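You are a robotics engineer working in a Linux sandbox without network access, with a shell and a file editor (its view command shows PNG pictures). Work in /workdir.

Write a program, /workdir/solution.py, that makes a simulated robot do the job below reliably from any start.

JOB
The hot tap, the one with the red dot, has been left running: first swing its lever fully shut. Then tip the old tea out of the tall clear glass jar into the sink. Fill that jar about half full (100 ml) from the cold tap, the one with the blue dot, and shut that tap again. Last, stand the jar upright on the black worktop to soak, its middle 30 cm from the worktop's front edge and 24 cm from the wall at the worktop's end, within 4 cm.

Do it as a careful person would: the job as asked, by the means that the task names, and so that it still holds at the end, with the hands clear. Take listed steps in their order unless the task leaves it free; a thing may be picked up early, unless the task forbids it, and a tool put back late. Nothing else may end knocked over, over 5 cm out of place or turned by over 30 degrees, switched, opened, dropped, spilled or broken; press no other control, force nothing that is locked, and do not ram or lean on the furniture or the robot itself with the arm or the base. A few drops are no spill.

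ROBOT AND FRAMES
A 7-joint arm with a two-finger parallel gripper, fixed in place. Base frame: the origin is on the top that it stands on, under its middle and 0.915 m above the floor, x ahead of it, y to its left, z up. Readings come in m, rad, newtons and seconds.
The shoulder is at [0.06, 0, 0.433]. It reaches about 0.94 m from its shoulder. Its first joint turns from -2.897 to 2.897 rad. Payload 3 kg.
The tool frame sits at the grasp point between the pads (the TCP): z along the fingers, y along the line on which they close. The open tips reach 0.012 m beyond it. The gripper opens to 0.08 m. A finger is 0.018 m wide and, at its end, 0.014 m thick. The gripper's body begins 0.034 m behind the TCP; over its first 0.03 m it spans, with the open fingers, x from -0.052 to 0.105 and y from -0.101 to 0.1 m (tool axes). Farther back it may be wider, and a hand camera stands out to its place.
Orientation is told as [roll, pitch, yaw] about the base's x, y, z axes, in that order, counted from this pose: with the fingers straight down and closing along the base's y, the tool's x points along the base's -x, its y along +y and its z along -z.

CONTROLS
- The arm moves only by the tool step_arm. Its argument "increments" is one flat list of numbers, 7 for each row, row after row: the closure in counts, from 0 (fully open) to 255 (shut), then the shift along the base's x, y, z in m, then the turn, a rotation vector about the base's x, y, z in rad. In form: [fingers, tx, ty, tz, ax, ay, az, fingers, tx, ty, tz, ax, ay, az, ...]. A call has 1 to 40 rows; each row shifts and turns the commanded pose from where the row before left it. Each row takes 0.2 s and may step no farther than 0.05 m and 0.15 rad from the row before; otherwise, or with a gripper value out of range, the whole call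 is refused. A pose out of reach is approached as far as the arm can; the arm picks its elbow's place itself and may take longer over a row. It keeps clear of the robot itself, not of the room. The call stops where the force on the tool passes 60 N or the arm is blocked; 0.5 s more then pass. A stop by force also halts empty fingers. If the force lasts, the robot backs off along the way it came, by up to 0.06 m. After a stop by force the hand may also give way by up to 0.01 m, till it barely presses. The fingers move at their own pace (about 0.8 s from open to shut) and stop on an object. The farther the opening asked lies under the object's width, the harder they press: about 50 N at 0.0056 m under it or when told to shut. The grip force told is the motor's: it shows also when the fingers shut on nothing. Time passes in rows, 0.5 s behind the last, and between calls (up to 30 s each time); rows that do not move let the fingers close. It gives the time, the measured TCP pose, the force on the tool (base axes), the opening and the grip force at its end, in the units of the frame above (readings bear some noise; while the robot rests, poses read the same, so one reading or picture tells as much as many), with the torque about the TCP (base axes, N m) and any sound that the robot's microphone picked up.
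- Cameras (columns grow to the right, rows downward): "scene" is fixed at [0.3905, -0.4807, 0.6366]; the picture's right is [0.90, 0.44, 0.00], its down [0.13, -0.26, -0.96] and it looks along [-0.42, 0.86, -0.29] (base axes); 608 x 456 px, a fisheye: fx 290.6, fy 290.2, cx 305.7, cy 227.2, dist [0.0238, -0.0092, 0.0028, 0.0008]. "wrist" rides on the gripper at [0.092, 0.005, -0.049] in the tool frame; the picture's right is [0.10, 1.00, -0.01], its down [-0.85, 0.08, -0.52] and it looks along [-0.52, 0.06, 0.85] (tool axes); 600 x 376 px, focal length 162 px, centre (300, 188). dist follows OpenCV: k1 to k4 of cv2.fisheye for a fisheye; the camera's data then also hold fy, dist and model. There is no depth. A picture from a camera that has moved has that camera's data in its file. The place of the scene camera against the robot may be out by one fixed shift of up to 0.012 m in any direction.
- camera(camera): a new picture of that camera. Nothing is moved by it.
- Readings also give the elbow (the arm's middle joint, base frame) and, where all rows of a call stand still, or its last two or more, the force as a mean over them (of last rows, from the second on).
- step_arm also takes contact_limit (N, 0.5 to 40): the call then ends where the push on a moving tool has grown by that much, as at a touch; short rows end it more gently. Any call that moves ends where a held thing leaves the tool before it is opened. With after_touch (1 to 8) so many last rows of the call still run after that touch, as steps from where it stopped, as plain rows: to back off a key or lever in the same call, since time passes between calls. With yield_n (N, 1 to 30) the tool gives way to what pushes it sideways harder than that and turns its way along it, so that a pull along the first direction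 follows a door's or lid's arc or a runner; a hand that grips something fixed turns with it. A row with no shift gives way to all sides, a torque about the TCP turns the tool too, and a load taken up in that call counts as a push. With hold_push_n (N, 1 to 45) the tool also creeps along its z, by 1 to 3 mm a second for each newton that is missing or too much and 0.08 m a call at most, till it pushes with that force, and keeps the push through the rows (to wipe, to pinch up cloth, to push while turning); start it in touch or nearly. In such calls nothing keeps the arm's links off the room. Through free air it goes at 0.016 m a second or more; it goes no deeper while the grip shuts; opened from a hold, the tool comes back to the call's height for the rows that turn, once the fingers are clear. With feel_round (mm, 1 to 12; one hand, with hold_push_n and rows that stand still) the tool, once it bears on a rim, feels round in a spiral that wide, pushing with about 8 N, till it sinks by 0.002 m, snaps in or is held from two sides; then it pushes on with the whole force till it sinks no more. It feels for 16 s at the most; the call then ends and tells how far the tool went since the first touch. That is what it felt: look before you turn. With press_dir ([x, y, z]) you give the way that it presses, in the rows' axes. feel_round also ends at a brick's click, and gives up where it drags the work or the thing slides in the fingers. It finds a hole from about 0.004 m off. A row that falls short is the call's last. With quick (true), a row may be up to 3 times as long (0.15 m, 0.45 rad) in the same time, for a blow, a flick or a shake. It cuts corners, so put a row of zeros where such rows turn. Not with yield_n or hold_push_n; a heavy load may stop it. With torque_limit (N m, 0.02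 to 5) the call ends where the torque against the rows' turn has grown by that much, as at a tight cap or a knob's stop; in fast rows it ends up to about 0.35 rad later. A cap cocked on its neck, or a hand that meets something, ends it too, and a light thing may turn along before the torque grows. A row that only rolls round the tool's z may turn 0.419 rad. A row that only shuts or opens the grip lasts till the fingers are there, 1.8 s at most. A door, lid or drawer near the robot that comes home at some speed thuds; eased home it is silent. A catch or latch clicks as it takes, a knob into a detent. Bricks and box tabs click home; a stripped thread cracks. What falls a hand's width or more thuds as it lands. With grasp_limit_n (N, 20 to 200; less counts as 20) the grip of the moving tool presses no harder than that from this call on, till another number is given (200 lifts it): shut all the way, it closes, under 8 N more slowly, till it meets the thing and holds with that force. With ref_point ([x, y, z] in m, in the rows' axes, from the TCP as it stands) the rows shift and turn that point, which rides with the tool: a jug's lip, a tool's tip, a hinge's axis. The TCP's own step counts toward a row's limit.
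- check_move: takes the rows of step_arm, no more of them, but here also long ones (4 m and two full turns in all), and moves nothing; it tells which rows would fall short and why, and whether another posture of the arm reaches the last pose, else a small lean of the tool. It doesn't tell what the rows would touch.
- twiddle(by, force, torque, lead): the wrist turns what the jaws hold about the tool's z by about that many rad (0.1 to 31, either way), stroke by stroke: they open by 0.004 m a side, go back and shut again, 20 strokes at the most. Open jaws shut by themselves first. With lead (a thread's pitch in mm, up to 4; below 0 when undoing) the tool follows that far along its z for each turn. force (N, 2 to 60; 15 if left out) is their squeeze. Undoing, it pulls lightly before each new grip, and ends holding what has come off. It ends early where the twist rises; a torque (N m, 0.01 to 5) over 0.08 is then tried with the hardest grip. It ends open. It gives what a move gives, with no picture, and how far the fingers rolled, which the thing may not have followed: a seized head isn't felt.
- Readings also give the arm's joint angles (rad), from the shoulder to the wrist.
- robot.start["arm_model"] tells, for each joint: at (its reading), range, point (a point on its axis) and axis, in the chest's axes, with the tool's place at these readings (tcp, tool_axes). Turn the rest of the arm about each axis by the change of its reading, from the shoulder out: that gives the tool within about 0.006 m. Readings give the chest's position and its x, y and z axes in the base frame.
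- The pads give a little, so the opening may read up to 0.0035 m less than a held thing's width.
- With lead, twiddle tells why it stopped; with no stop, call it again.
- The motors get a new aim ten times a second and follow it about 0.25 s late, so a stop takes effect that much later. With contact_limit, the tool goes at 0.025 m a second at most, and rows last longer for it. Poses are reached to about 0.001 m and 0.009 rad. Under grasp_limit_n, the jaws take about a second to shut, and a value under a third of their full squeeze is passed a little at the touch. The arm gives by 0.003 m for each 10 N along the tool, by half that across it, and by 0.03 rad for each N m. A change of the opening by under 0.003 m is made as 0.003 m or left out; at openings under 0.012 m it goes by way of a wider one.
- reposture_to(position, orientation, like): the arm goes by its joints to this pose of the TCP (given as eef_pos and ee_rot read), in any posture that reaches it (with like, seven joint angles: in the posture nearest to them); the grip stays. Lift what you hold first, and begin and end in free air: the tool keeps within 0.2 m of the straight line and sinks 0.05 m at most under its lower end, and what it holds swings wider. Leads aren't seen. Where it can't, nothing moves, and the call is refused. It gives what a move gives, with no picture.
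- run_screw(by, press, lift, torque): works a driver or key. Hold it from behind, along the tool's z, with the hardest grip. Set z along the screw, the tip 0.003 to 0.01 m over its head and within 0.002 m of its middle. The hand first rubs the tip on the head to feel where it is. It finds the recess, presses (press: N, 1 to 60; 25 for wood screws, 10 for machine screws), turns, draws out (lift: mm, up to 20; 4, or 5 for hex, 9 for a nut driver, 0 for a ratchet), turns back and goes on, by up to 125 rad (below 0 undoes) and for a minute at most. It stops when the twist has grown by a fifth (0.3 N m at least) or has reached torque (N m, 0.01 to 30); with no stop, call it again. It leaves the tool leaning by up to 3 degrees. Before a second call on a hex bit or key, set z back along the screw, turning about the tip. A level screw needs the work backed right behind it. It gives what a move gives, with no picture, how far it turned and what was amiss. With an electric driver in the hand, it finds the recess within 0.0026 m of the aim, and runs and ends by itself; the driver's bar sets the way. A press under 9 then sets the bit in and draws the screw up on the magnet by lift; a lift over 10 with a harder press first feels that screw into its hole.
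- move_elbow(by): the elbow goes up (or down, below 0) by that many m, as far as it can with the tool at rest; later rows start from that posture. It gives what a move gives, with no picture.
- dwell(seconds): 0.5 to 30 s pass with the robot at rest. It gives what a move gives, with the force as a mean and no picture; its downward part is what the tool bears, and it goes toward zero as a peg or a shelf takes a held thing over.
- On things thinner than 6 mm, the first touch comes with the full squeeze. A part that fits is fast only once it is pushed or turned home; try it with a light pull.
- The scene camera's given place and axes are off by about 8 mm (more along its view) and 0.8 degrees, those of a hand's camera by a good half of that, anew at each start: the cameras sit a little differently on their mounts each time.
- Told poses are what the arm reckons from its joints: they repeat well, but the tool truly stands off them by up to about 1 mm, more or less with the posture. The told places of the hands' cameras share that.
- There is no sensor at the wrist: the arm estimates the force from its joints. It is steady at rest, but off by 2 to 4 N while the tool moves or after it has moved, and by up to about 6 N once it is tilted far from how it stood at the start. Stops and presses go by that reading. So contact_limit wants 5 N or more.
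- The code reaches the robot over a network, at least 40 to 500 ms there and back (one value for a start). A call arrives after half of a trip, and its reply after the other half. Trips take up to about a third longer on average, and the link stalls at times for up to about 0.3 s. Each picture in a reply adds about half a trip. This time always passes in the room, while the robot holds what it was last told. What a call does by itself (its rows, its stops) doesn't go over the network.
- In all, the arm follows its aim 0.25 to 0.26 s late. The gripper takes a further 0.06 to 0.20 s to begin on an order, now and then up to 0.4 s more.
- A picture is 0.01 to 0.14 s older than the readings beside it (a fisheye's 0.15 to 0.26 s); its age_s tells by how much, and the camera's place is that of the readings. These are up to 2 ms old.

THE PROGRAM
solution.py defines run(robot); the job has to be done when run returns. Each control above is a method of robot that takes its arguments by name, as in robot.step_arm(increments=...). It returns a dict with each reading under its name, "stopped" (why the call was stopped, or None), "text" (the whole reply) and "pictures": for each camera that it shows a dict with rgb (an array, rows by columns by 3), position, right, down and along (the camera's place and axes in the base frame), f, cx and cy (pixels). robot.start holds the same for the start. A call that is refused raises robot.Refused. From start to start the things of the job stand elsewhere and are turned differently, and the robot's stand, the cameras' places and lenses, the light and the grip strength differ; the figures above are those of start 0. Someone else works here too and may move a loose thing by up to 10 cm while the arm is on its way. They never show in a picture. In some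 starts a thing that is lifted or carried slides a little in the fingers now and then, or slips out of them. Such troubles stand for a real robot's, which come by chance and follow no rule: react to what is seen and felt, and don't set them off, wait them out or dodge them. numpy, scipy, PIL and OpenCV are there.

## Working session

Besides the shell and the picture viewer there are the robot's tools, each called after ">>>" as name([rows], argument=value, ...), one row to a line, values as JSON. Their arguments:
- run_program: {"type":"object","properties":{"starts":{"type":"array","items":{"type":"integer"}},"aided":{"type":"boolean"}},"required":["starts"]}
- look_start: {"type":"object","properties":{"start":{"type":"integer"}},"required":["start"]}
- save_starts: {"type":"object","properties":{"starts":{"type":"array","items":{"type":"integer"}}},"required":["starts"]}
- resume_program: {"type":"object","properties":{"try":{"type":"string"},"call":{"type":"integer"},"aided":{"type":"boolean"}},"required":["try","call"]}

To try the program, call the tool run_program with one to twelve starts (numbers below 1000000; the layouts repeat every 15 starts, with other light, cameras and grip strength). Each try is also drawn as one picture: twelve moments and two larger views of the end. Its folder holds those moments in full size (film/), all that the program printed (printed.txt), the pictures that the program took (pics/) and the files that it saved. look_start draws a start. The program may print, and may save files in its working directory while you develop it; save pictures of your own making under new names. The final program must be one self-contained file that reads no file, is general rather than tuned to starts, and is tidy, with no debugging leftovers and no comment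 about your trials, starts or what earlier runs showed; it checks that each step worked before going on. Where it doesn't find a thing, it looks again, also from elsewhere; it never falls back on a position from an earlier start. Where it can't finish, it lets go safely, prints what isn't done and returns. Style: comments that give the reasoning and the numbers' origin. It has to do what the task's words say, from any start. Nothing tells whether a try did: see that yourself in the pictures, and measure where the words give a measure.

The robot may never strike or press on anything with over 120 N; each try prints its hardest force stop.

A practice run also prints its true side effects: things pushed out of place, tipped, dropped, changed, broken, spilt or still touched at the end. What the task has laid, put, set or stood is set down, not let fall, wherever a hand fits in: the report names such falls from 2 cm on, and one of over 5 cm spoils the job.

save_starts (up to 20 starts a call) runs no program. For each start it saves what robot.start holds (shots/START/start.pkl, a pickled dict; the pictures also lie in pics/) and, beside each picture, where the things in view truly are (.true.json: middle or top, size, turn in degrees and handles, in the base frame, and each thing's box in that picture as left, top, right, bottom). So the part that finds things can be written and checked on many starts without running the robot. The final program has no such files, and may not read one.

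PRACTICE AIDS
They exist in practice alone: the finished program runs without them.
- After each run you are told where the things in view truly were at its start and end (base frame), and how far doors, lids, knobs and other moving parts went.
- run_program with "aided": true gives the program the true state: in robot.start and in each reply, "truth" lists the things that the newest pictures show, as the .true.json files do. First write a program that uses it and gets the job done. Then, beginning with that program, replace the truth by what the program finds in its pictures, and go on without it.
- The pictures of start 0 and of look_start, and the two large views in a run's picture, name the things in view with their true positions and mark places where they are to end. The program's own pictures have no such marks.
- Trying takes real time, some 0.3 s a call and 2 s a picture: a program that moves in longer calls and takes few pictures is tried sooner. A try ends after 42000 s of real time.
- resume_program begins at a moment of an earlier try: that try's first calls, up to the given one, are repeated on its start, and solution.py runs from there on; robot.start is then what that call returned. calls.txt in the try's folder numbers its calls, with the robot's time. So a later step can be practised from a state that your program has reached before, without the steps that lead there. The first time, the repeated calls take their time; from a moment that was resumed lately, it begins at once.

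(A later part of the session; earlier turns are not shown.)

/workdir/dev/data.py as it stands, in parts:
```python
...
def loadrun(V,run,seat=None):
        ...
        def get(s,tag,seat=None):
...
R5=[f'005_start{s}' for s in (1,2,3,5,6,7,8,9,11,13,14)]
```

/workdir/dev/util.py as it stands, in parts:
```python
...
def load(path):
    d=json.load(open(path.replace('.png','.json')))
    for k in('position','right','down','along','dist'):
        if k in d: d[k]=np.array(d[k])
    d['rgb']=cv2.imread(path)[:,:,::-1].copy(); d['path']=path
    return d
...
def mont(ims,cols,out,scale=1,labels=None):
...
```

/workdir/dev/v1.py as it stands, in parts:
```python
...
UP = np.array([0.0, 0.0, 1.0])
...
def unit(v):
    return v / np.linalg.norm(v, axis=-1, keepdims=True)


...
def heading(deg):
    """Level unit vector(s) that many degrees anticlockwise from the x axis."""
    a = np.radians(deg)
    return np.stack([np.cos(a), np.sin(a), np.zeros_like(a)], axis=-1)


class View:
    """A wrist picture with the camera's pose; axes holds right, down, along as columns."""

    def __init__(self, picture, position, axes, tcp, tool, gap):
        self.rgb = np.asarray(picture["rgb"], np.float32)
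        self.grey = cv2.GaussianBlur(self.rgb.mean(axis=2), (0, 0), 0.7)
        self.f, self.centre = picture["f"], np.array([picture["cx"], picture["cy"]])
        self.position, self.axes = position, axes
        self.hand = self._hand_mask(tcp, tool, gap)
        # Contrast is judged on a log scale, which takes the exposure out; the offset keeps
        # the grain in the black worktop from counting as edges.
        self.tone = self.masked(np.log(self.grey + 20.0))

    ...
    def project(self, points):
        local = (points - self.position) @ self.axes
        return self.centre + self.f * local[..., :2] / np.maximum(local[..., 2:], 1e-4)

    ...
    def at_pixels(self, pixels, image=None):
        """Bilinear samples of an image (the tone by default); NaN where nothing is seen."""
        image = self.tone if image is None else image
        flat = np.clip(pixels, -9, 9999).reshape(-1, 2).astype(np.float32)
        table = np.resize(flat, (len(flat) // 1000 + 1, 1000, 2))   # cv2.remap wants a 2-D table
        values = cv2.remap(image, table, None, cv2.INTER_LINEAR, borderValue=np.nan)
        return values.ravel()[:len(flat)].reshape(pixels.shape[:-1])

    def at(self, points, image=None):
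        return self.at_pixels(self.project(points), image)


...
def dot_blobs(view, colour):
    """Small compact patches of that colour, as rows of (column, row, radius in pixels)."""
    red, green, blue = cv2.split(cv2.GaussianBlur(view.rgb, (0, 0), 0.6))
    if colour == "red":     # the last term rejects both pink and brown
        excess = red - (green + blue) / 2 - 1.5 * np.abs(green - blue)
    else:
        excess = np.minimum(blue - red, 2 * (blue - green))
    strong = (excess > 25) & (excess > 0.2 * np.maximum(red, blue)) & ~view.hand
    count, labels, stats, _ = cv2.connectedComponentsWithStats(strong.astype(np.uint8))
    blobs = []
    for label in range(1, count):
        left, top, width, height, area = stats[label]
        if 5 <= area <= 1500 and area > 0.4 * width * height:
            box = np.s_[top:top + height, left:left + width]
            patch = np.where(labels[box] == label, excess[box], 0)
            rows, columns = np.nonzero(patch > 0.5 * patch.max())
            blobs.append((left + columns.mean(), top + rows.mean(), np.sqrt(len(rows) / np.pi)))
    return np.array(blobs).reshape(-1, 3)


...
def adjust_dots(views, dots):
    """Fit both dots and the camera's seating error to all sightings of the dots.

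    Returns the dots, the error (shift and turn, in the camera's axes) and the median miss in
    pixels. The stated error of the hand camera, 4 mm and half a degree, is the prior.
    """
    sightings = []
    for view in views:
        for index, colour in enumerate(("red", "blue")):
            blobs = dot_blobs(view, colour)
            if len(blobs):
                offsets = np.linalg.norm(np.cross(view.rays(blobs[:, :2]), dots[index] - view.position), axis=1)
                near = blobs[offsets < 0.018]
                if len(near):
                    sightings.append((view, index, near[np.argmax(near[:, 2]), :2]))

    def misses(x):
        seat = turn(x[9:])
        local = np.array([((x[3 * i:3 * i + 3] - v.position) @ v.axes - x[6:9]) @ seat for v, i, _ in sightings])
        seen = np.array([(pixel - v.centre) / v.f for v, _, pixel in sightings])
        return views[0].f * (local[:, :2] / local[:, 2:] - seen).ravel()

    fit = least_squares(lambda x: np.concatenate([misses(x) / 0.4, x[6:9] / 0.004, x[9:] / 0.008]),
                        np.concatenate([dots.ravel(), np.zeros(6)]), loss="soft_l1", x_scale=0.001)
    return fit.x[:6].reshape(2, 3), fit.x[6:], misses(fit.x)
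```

View /workdir/dev/a.png

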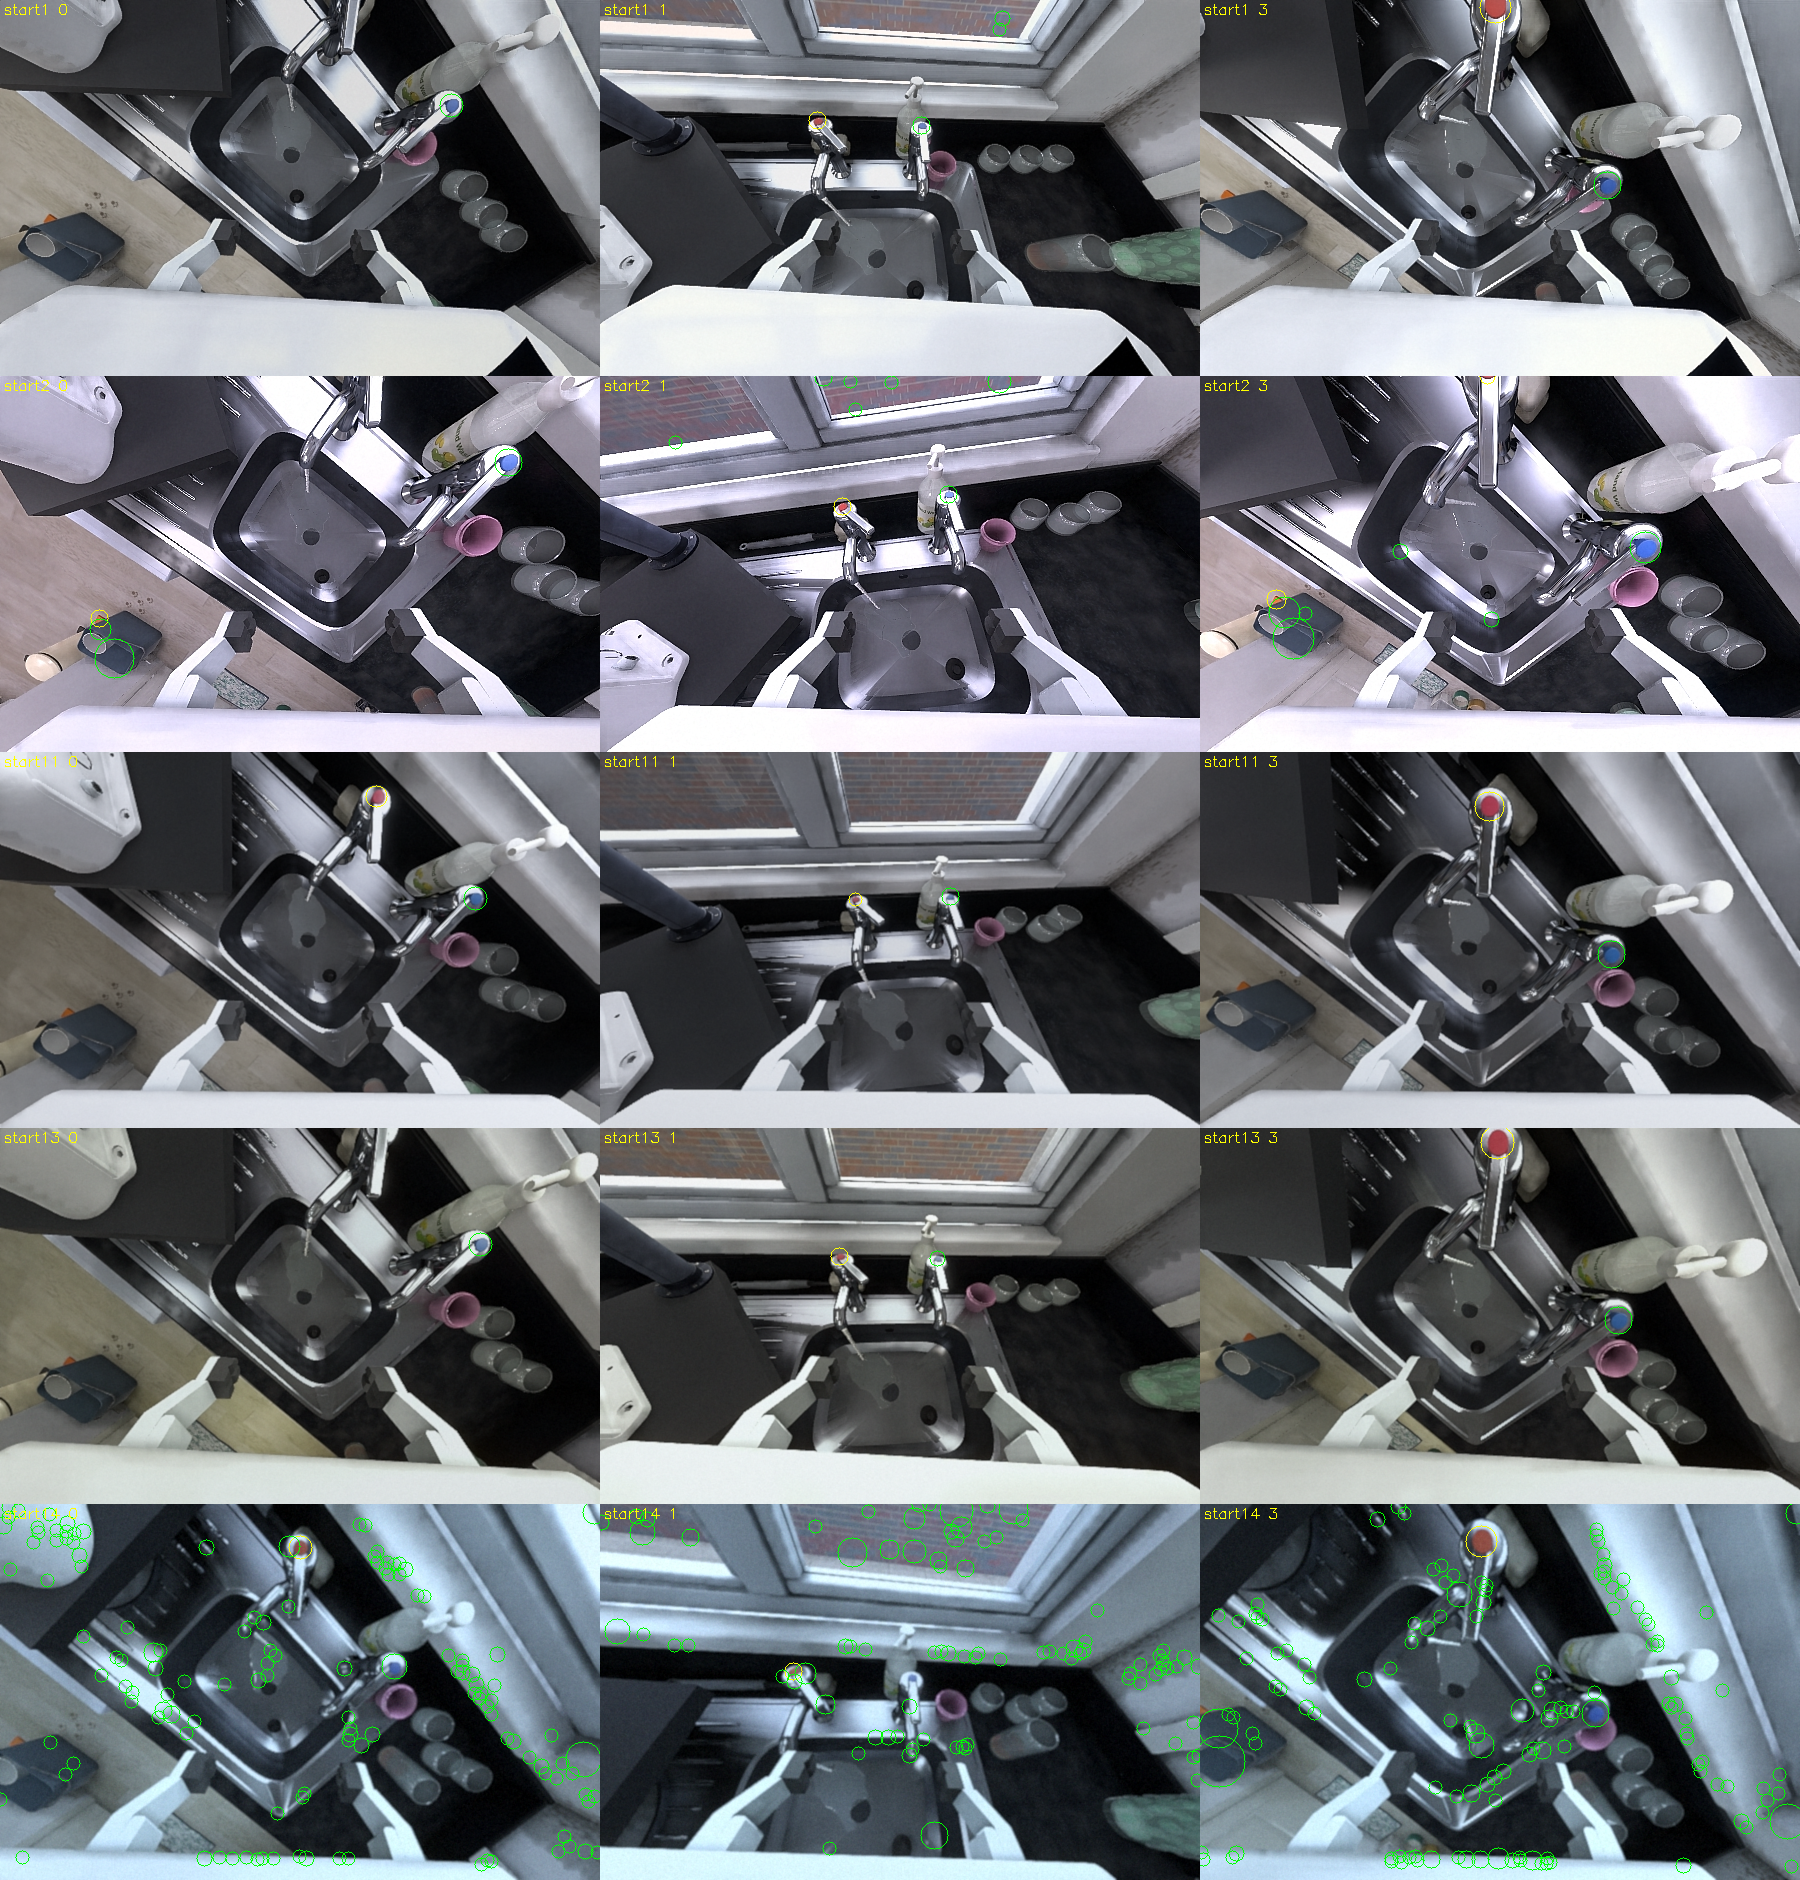

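View /workdir/start0/pics/000_scene.png

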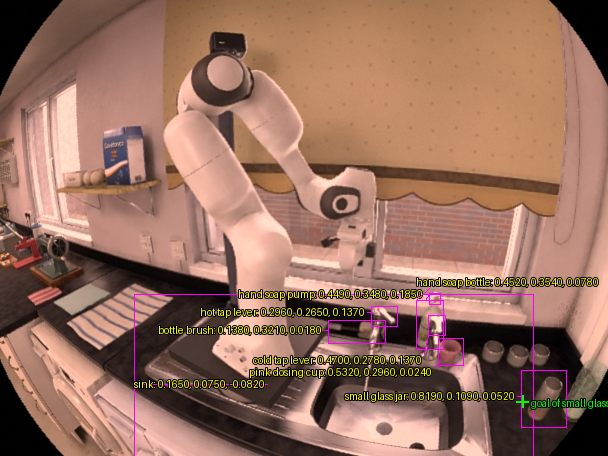

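```bash
cd /workdir/dev; python - <<'E'
s=open('v1.py').read()
s=s.replace('''        self.rgb = np.asarray(picture["rgb"], np.float32)
''','''        self.rgb = white_balanced(np.asarray(picture["rgb"], np.float32))
''')
s=s.replace('''class View:''','''def white_balanced(rgb):
    """Takes the colour cast out: steel, worktop, walls and hand, most of any picture, are grey."""
    usable = rgb[(rgb.min(axis=2) > 30) & (rgb.max(axis=2) < 240)]
    if len(usable) == 0:
        return rgb
    return rgb / np.median(usable / usable.mean(axis=1, keepdims=True), axis=0)


class View:''')
open('v1.py','w').write(s)
E
cat > t2.py <<'E'
import v1 as V
from data import *
import cv2
ims=[];lab=[]
D=np.array([[0,0,.159],[.18,-.004,.159]])
for run in R5:
    r=loadrun(V,run); L=r.get('look')[:4]+r.get('overhot shut overcold')
    print(run,[(len(V.dot_blobs(v,'red')),len(V.dot_blobs(v,'blue'))) for v in L])
    for v in (L+L)[:8]:
      for i,c in enumerate(('red','blue')):
        p=v.project(D[i]); im=cv2.getRectSubPix(np.clip(v.rgb,0,255).astype(np.uint8),(36,36),tuple(np.clip(p,0,[599,375])))
        im=cv2.resize(im,None,fx=3,fy=3,interpolation=cv2.INTER_NEAREST)
        for b in V.dot_blobs(v,c):
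            q=(b[:2]-np.clip(p,0,[599,375])+18)*3
            cv2.circle(im,(int(q[0]),int(q[1])),2,(0,255,0),-1)
        ims.append(im)
util.mont(ims,16,'a.png',1)
E
python t2.py
```

```text
005_start1 [(0, 1), (1, 1), (1, 1), (1, 1), (1, 1), (1, 0), (1, 1), (1, 1)]
005_start2 [(0, 1), (11, 1), (1, 1), (1, 1), (1, 1), (2, 1), (1, 1), (1, 1), (1, 1)]
005_start3 [(1, 1), (1, 1), (2, 1), (2, 2), (1, 1), (1, 1), (1, 1), (1, 2), (1, 1)]
005_start5 [(2, 1), (1, 1), (1, 1), (1, 1), (1, 1), (1, 1), (1, 1), (1, 1), (1, 1)]
005_start6 [(1, 1), (11, 1), (2, 1), (1, 1), (1, 1), (1, 1), (1, 1), (1, 1)]
005_start7 [(2, 1), (2, 1), (3, 1), (2, 1), (1, 1), (1, 1), (2, 1), (1, 1), (1, 1)]
005_start8 [(1, 1), (1, 1), (1, 1), (3, 1), (1, 1), (1, 1), (1, 1), (2, 1), (1, 1)]
005_start9 [(1, 1), (1, 1), (2, 1), (1, 1), (1, 1), (1, 1), (1, 1), (1, 1), (1, 1)]
005_start11 [(1, 1), (1, 1), (1, 1), (1, 1), (1, 1), (1, 0), (1, 1), (1, 1), (1, 1)]
005_start13 [(1, 1), (1, 1), (1, 1), (2, 1), (1, 1), (1, 1), (1, 1), (1, 1), (1, 1)]
005_start14 [(1, 1), (1, 1), (2, 1), (1, 1), (1, 1), (1, 1), (1, 1), (1, 1), (1, 1)]
```

View /workdir/dev/a.png

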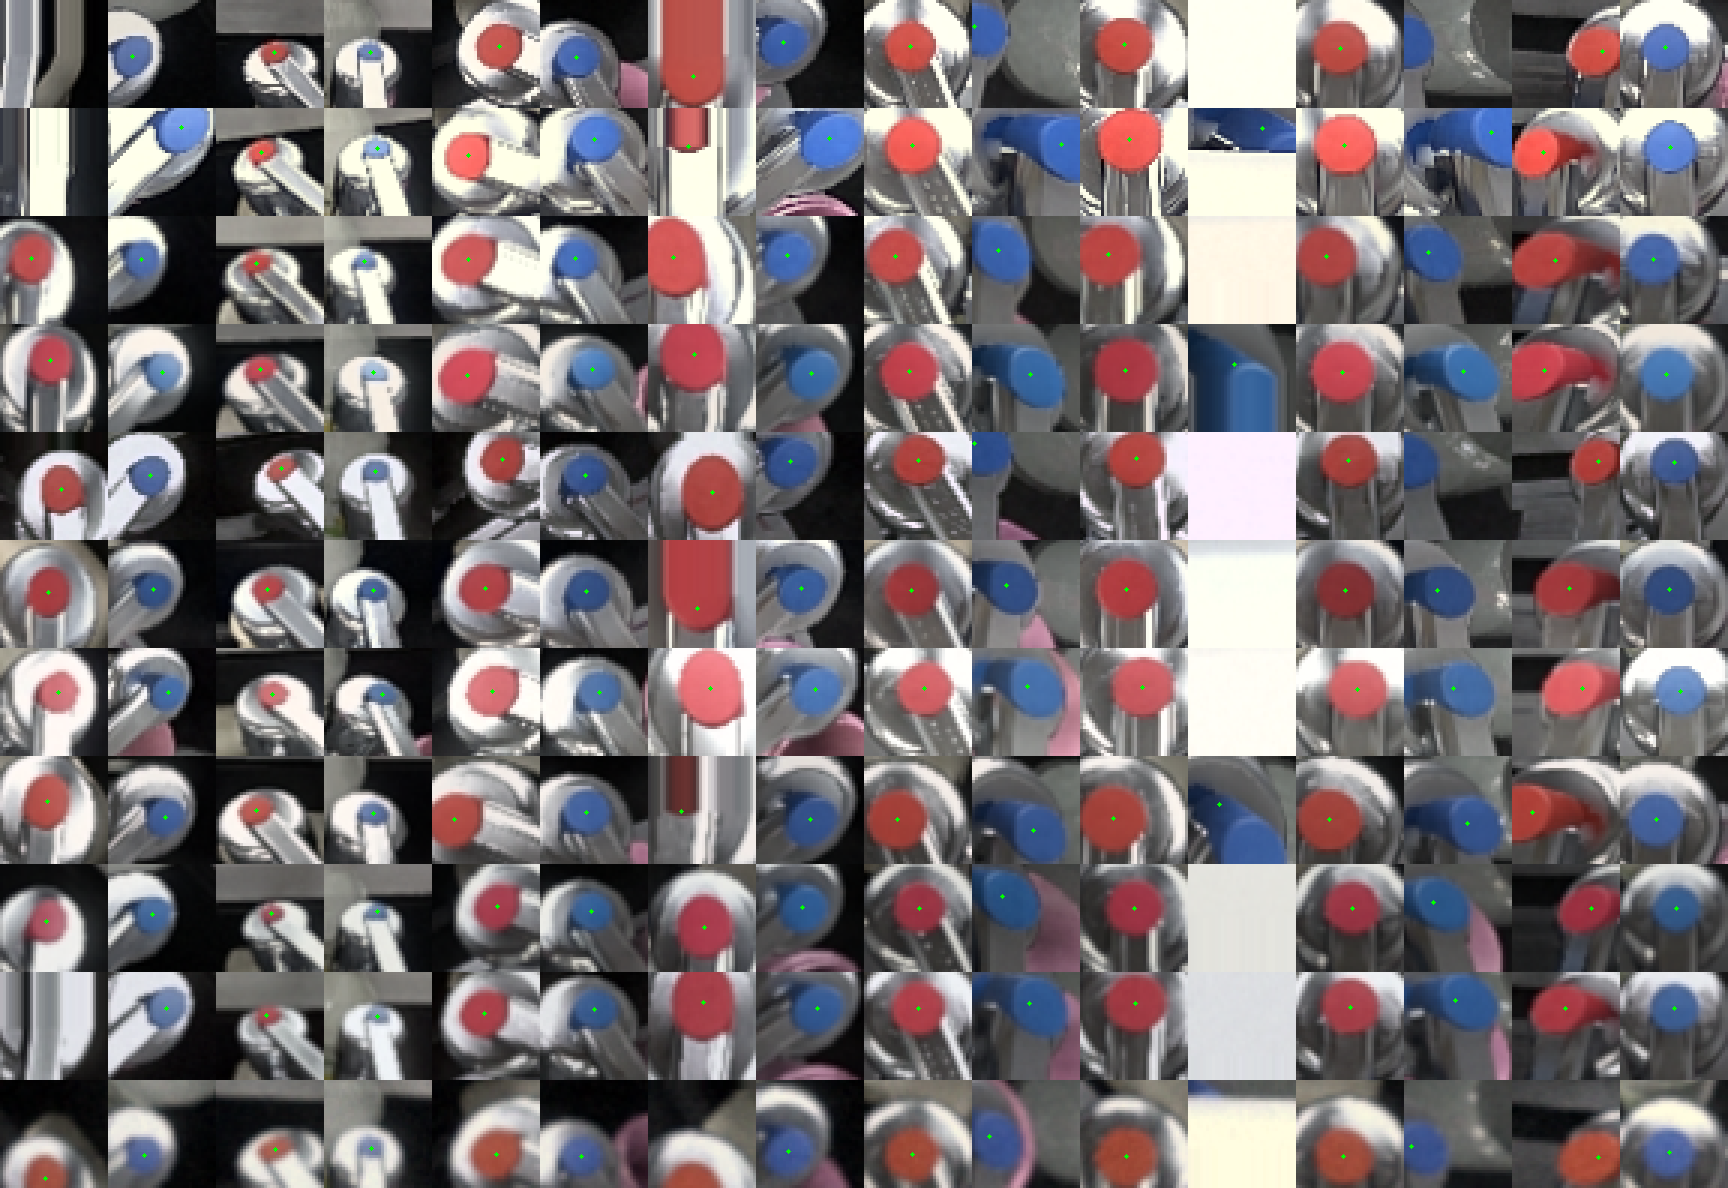

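```bash
cd /workdir/dev; python - <<'E'
s=open('v1.py').read()
s=s.replace('''        if 5 <= area <= 1500 and area > 0.4 * width * height:
''','''        corners = np.array([(x, y) for x in (left - 1, left + width) for y in (top - 1, top + height)])
        if 5 <= area <= 1500 and area > 0.4 * width * height and np.isfinite(view.at_pixels(corners)).all():
''')
s=s.replace('''            if len(blobs):
                offsets''','''            # Seen from less than 40 degrees above, a dot runs together with its image in the chrome.
            if len(blobs) and unit(view.position - dots[index])[2] > np.sin(np.radians(40)):
                offsets''')
s+='''

def lever_scores(views, dot, angles, drop=0.004, half=0.0075):
    reach = np.linspace(0.028, 0.068, 21)[:, None, None]
    across = np.arange(-0.012, 0.0121, 0.001)[:, None]
    scores = []
    for angle in angles:
        strip = dot - drop * UP + reach * heading(angle - 90) + across * heading(angle)
        total = []
        for view in views:
            steps = np.abs(np.median(np.diff(view.at(strip), axis=1), axis=0))
            total.append(np.sqrt(steps[2:10].sum() * steps[14:22].sum()))
        scores.append(total)
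    return np.array(scores)
'''
open('v1.py','w').write(s)
E
cat > t1.py <<'E'
import v1 as V, pickle, time
from data import *
np.set_printoptions(precision=1)
S={};DD={}
D=np.array([[0,0,.159],[.18,-.004,.159]])
for run in R5:
    r=loadrun(V,run); L=r.get('look'); t=time.time()
    d2,seat,m=V.adjust_dots(L[:4]+r.get('overhot'),D)
    d3,seat3,m3=V.adjust_dots(L[:4]+r.get('overhot shut overcold shutcold'),D); S[run]=seat3; DD[run]=d3
    print(run[4:],1000*d3.ravel(),1000*seat3,1000*(seat3-seat),len(m)//2,'%.2f %.2f'%(np.median(abs(m3)),abs(m3).max()))
pickle.dump((S,DD),open('seats.pkl','wb'))
A=np.arange(-30,110,1.)
ims=[]
for run in R5:
    r=loadrun(V,run,S[run]); L=r.get('look'); d=DD[run]
    out=[]
    for vs,i in (([L[0],L[1],L[2],L[3]]+r.get('overhot'),0),(r.get('shut'),0),([L[0],L[2],L[3]]+r.get('overcold shutcold'),1)):
        sc=np.nan_to_num(V.lever_scores(vs,d[i],A)); out.append(A[sc.argmax(0)])
    print(run[4:],*out,r.get('atcold')[0].T['cold tap lever']['now'])
    U,W=np.meshgrid(np.arange(-.04,.08,.001),np.arange(.025,-.095,-.001))
    for v,i in [(L[1],0),(L[2],0),(L[3],0)]+[(v,0) for v in r.get('overhot shut')]+[(v,1) for v in ([L[2],L[3]]+r.get('overcold shutcold')*3)[:5]]:
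        P=d[i]+np.dstack([U,W,0*U-.004]); ims.append(np.nan_to_num(v.at(P,v.grey)).astype(np.uint8))
util.mont(ims,11,'a.png',1)
E
python t1.py
```

```text
start1 [ -1.1   0.  158.1 178.9  -4.  159.7] [  1.2   2.4 -10.3  -4.6   2.8  -0.1] [-0.  -0.6  0.6 -2.7 -0.   1.7] 7 0.12 0.52
start2 [ -1.3   0.5 158.2 178.7  -3.6 158.7] [ 0.8  3.4  7.3 -1.2 -2.7 10.8] [ 0.4 -0.6  0.1 -2.7 -1.4  1.5] 9 0.19 0.72
start3 [ -0.3  -0.1 158.6 179.8  -4.8 159.8] [ 5.5  3.3 -1.4 -5.5  4.5  6.6] [-0.1  0.4  0.4  1.5  0.4  0.6] 10 0.14 0.40
start5 [ -0.7   0.4 157.9 179.7  -4.2 159.1] [ 0.9  0.6  3.7 -7.6  4.4 -2.1] [ 0.5 -0.6  1.4 -4.2 -1.6  0.2] 10 0.14 1.10
start6 [ -0.7   0.9 159.6 179.6  -2.7 159.9] [ -2.1   6.5 -10.6  -4.8   4.5  -1.5] [-0.2 -0.5  0.3 -2.1  1.4  1.3] 10 0.12 0.58
start7 [  0.1  -0.8 160.6 180.   -4.  158.8] [ 1.6  1.1 -2.6 -5.2  0.4 -0.2] [-0.1  0.4  0.4  1.3 -0.7  2.9] 9 0.11 0.45
start8 [ -0.5   0.3 159.5 179.6  -3.7 159.2] [-2.2  2.7 -1.3 -3.7 -0.4  1.6] [-0.4  0.2 -0.   0.3  1.6  0.7] 11 0.13 1.05
start9 [ -0.7  -0.2 160.9 179.   -3.9 159.8] [ 5.2 -3.5  5.2 -1.6 -7.2 -5.4] [ 0.4  0.2  0.4  1.3 -1.5  2.7] 9 0.10 0.42
start11 [  0.1   0.6 157.9 180.6  -3.9 160.7] [-0.2  1.4 -5.9 -7.8  1.2  1.6] [ 0.1 -0.3  0.4 -2.3 -0.2  0.3] 9 0.19 0.86
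start13 [ -1.3   0.3 159.3 178.8  -3.5 161. ] [-1.8  5.  -0.1  1.6  3.2  3.7] [ 0.4 -0.2  0.3 -0.7 -1.7  1.8] 7 0.10 0.34
start14 [ -0.1  -0.2 161.7 180.3  -4.  161.3] [  2.3  -4.7 -10.2  10.8   1.8   3. ] [ 0.2 -0.2  0.3 -0.3 -1.   0.9] 10 0.15 0.82
start1 [40. 41. 42. 41.  6. 40.] [0.] [  0.   0. 109.   0.] 8.6
start2 [-30.  44.  40.  39.  38.  41.] [0.] [ 0.  0. -4.  0. 18. -1.] 17.3
start3 [41. 43. 41. 40. 89. 40.] [0.] [  1.  49. -15.   1.  91.   1.] 12.8
start5 [40. 42. 40. 41. 37. 42.] [0.] [ -6.   1. 106.   0.  18.   0.] 17.3
start6 [40. 40. 44. 41. 94. 41.] [-1.] [-10.   0. -14.   0.] 13.6
start7 [40. 41. 39. 39. 89. 41.] [1.] [31.  0. 69.  0. 14.  3.] 13.0
start8 [-4. 42. 41. 40. 89. 42.] [3.] [ 95.   0. 106.   0.  14.   0.] 13.5
start9 [40. 40. 41. 40. 92. 40.] [-1.] [  2. -14. 107.   0.  92.  90.] 20.3
start11 [41. 44. 39. 41. 90. 40.] [0.] [ 2.  1. -9. -1. 10. 90.] 9.2
start13 [41. 43. 42. 39. 36. 41.] [0.] [  1.  99. 100.   0.  14.   0.] 13.0
start14 [39. 41. 40. 40. 93. 40.] [0.] [ 83.  90. 108.   0.  13.   0.] 12.7
```

View /workdir/dev/a.png

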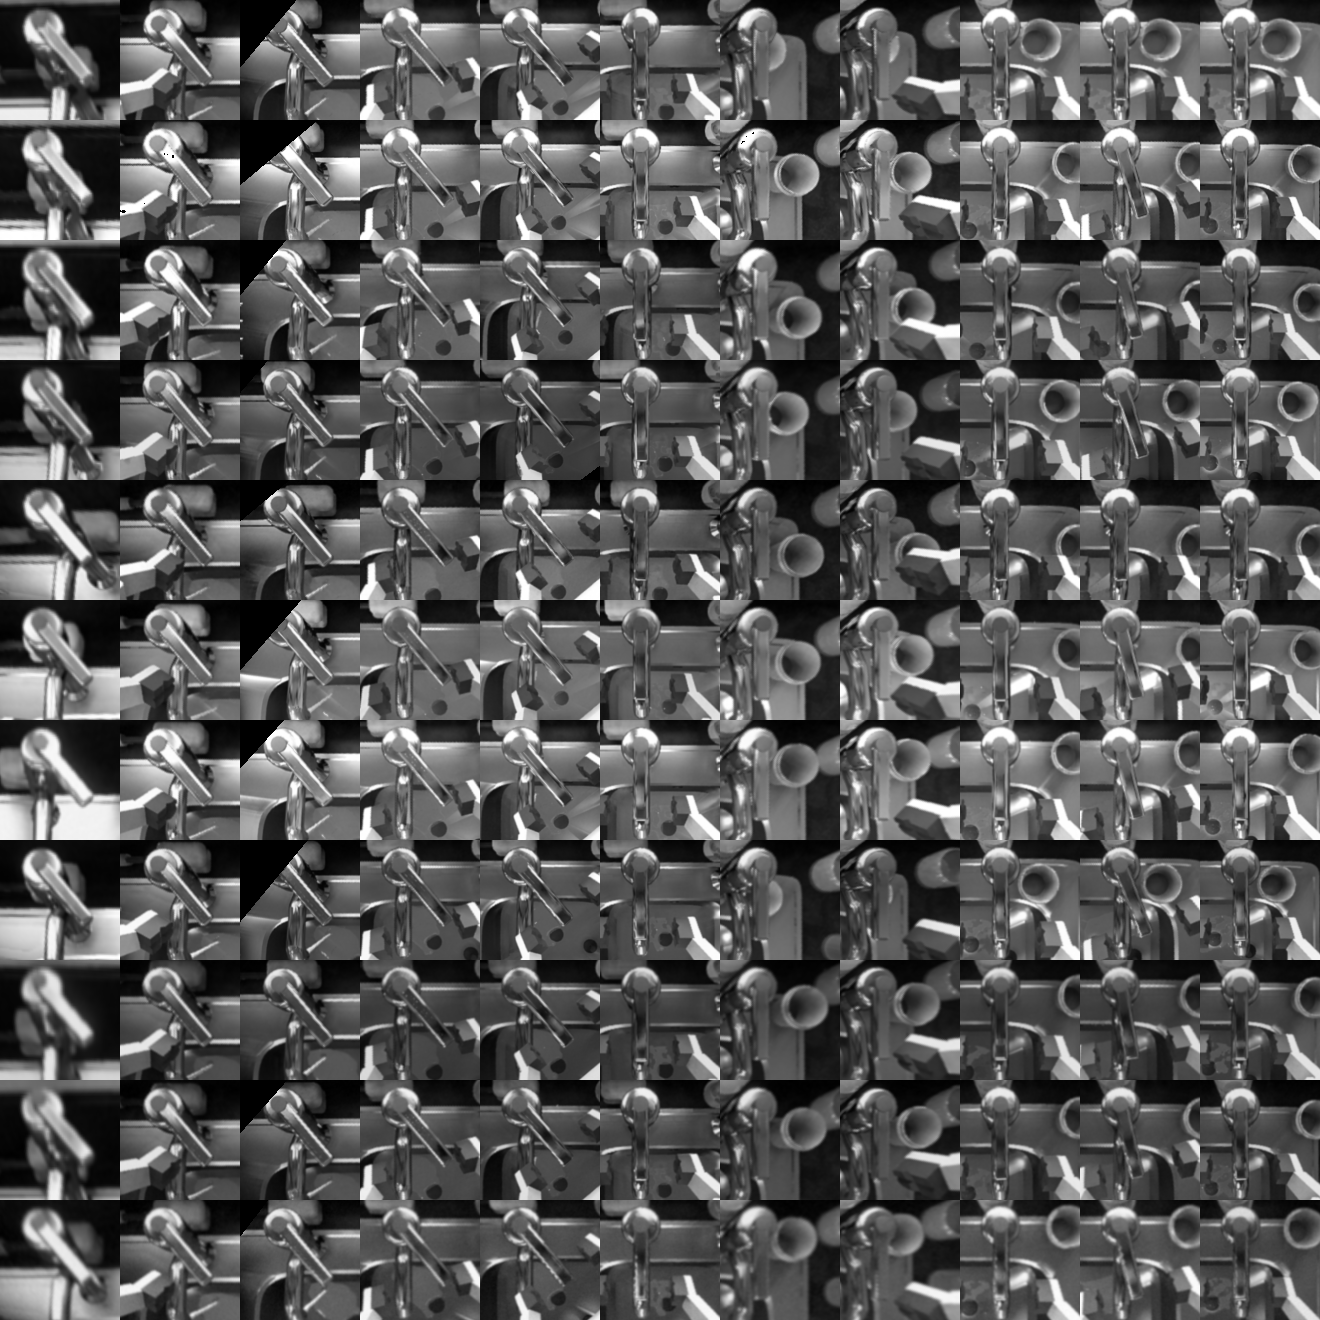

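```bash
cd /workdir/dev; cat > t3.py <<'E'
import v1 as V, pickle, time
from data import *
np.set_printoptions(precision=2)
S,DD=pickle.load(open('seats.pkl','rb'))
def ridge(view,foot):
    side=V.unit(np.cross(foot-view.position,V.UP))
    offs=np.arange(-.02,.0201,.0005)
    sheet=foot+offs[:,None]*side+np.linspace(0.0,.068,24)[:,None,None]*V.UP
    t=view.at(sheet); k=10
    r=np.minimum(t[:,k:-k]-t[:,:-2*k],t[:,k:-k]-t[:,2*k:])
    r=np.nanmedian(r,0); i=np.nanargmax(r); return r[i],offs[k+i]*1000
ims=[]
for run in R5:
    r=loadrun(V,run,S[run]); L=r.get('look'); d=DD[run]; out=[]
    st=r.get('stream prefill')
    for v,i in ([(L[1],0),(L[4],0),(r.get('nostream')[0],0),(L[4],1),(L[1],1),(st[0],0)]+[(v,1) for v in (st+st)[:3]]):
        foot=(d[i]+[0,-.11,0])*[1,1,0]
        out.append('%.2f@%4.1f'%ridge(v,foot))
        side=V.unit(np.cross(foot-v.position,V.UP))
        sheet=foot+np.arange(-.03,.03,.001)[:,None]*side+np.arange(.12,-.06,-.001)[:,None,None]*V.UP
        ims.append(np.nan_to_num(v.at(sheet,v.grey)).clip(0,255).astype(np.uint8))
    print(run[4:].ljust(8),*out)
util.mont(ims,27,'a.png',1)
E
python t3.py 2>&1 | grep -v -i warn
```

```text
  r=np.nanmedian(r,0); i=np.nanargmax(r); return r[i],offs[k+i]*1000
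start1   0.84@ 2.0 1.23@ 2.0 0.00@ 8.5 -0.00@ 0.0 -0.00@ 0.5 -0.02@-15.0 0.62@-1.0 0.52@ 1.5 0.54@-0.5
start2   0.98@ 0.5 1.26@ 1.5 -0.01@14.0 -0.00@-1.0 -0.01@ 4.5 -0.00@-13.5 0.68@-1.5 0.59@ 0.5 0.18@-0.5
start3   0.61@ 0.5 1.29@ 1.5 -0.01@-7.5 0.01@-1.0 0.01@ 0.0 -0.03@-14.5 0.76@-0.5 0.67@ 0.0 0.05@-5.5
start5   0.32@ 0.0 1.08@ 1.0 -0.01@ 5.5 -0.01@-4.0 0.19@ 3.0 -0.02@15.0 0.70@-1.5 0.57@-0.5 0.12@-2.5
Traceback (most recent call last):
  File "/workdir/dev/t3.py", line 18, in <module>
    out.append('%.2f@%4.1f'%ridge(v,foot))
                            ~~~~~^^^^^^^^
  File "/workdir/dev/t3.py", line 11, in ridge
    r=np.nanmedian(r,0); i=np.nanargmax(r); return r[i],offs[k+i]*1000
                           ~~~~~~~~~~~~^^^
ValueError: All-NaN slice encountered
```

View /workdir/dev/a.png

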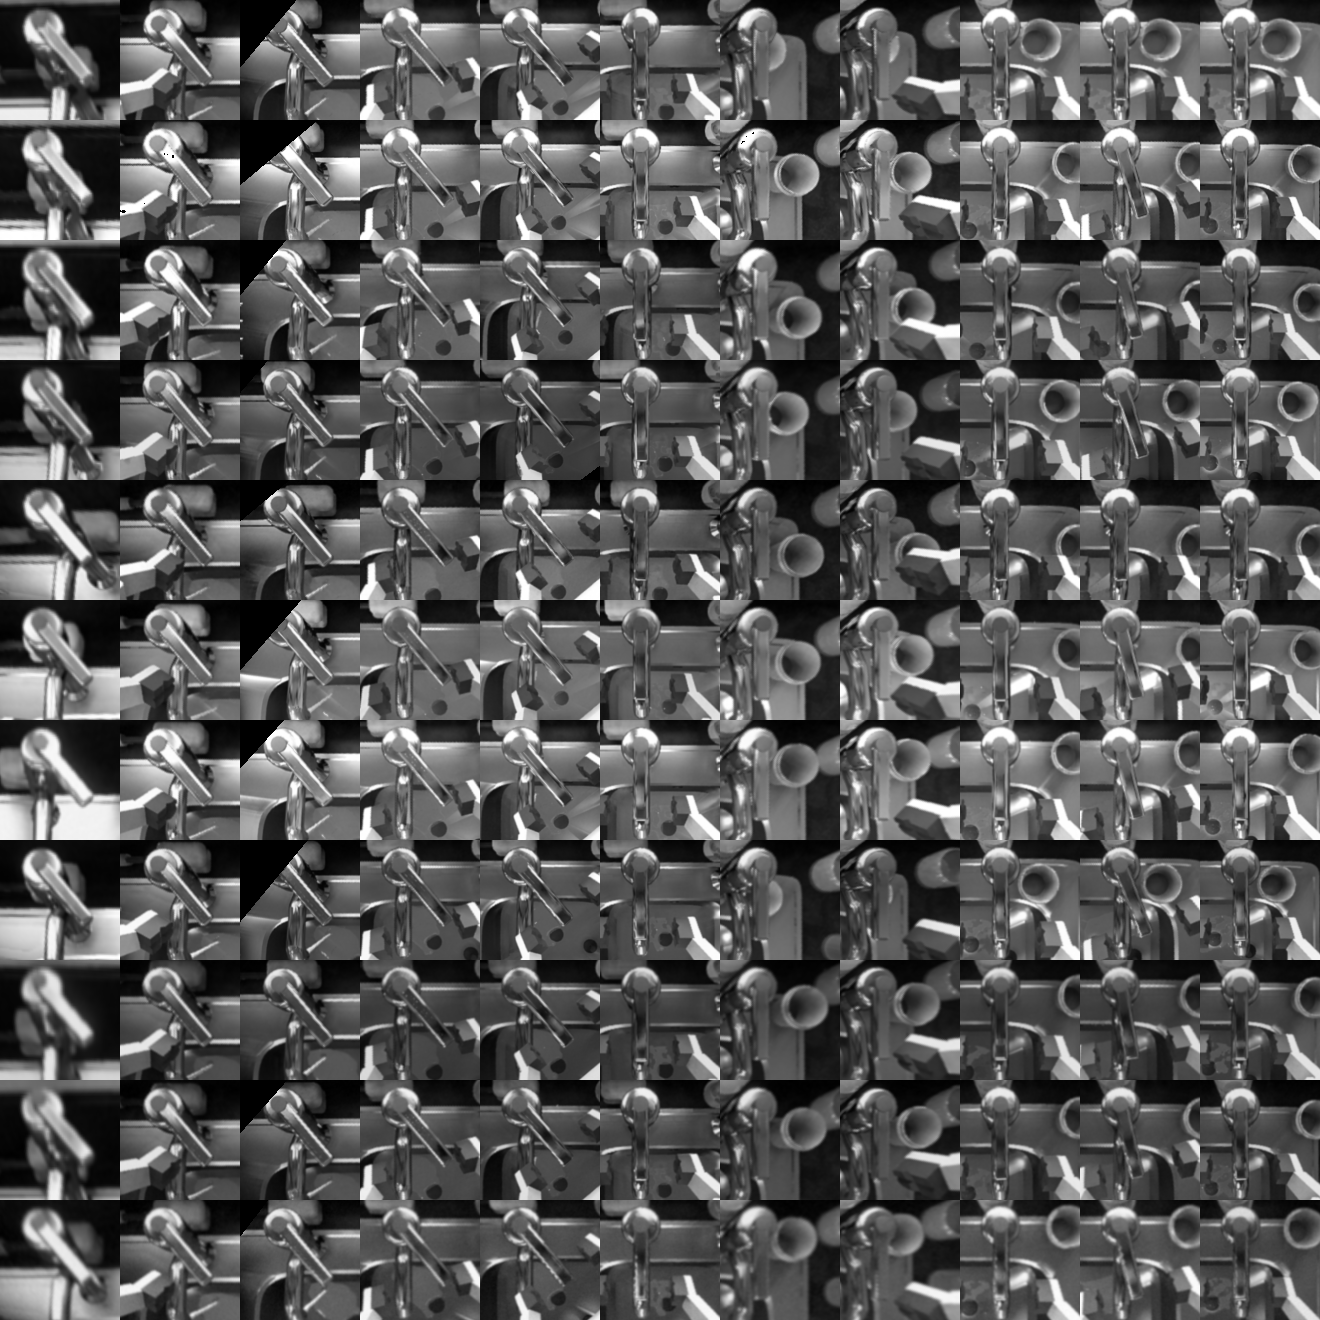

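```bash
cd /workdir/dev; sed -i 's/r=np.nanmedian(r,0); i=np.nanargmax(r)/r=np.median(np.nan_to_num(r),0); i=np.argmax(r)/' t3.py; python t3.py 2>&1 | tail -7
cat > t4.py <<'E'
import v1 as V, pickle, time
from data import *
S,DD=pickle.load(open('seats.pkl','rb'))
ims=[]
for run in ['005_start2','005_start7','005_start14']:
    r=loadrun(V,run,S[run])
    for v in r.get('survey')+r.get('high')[:1]+r.get('pre')[:1]+r.get('held')[:1]: ims.append((255*(v.rgb.clip(0,255)/255)**.7).astype(np.uint8)[:310])
util.mont(ims,3,'a.png',1)
E
python t4.py
```

```text
start6   0.00@-15.0 0.00@-15.0 0.00@-15.0 0.00@13.0 -0.01@ 0.0 -0.00@ 8.5 0.36@-6.0 0.14@-1.5 0.19@-2.0
start7   0.43@ 2.0 1.03@ 1.5 0.00@-15.0 -0.00@-2.0 0.00@-13.0 -0.03@-11.0 0.38@ 4.5 0.46@ 2.5 0.00@-2.0
start8   0.52@-0.5 1.06@ 1.5 0.00@-15.0 0.00@ 5.0 0.00@-15.0 -0.00@15.0 0.19@-2.5 0.55@-0.5 0.00@ 4.0
start9   0.44@ 2.5 1.09@ 1.5 0.00@-15.0 0.00@-6.0 0.06@-15.0 0.00@-15.0 0.50@ 0.0 0.54@ 0.0 0.21@-1.0
start11  0.60@ 1.0 0.89@ 1.0 0.00@-15.0 -0.00@15.0 -0.01@ 3.5 -0.01@14.0 0.79@-1.0 0.66@ 0.5 0.38@ 0.0
start13  0.67@ 1.5 0.08@ 1.5 0.00@-15.0 0.00@12.0 -0.02@ 8.0 -0.01@-8.0 0.41@-4.0 0.36@-2.0 0.20@-1.0
start14  0.00@-15.0 0.92@ 0.5 0.00@-15.0 0.01@-6.5 0.01@ 9.0 -0.00@-11.5 0.61@-2.0 0.38@ 5.5 0.09@ 2.0
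```

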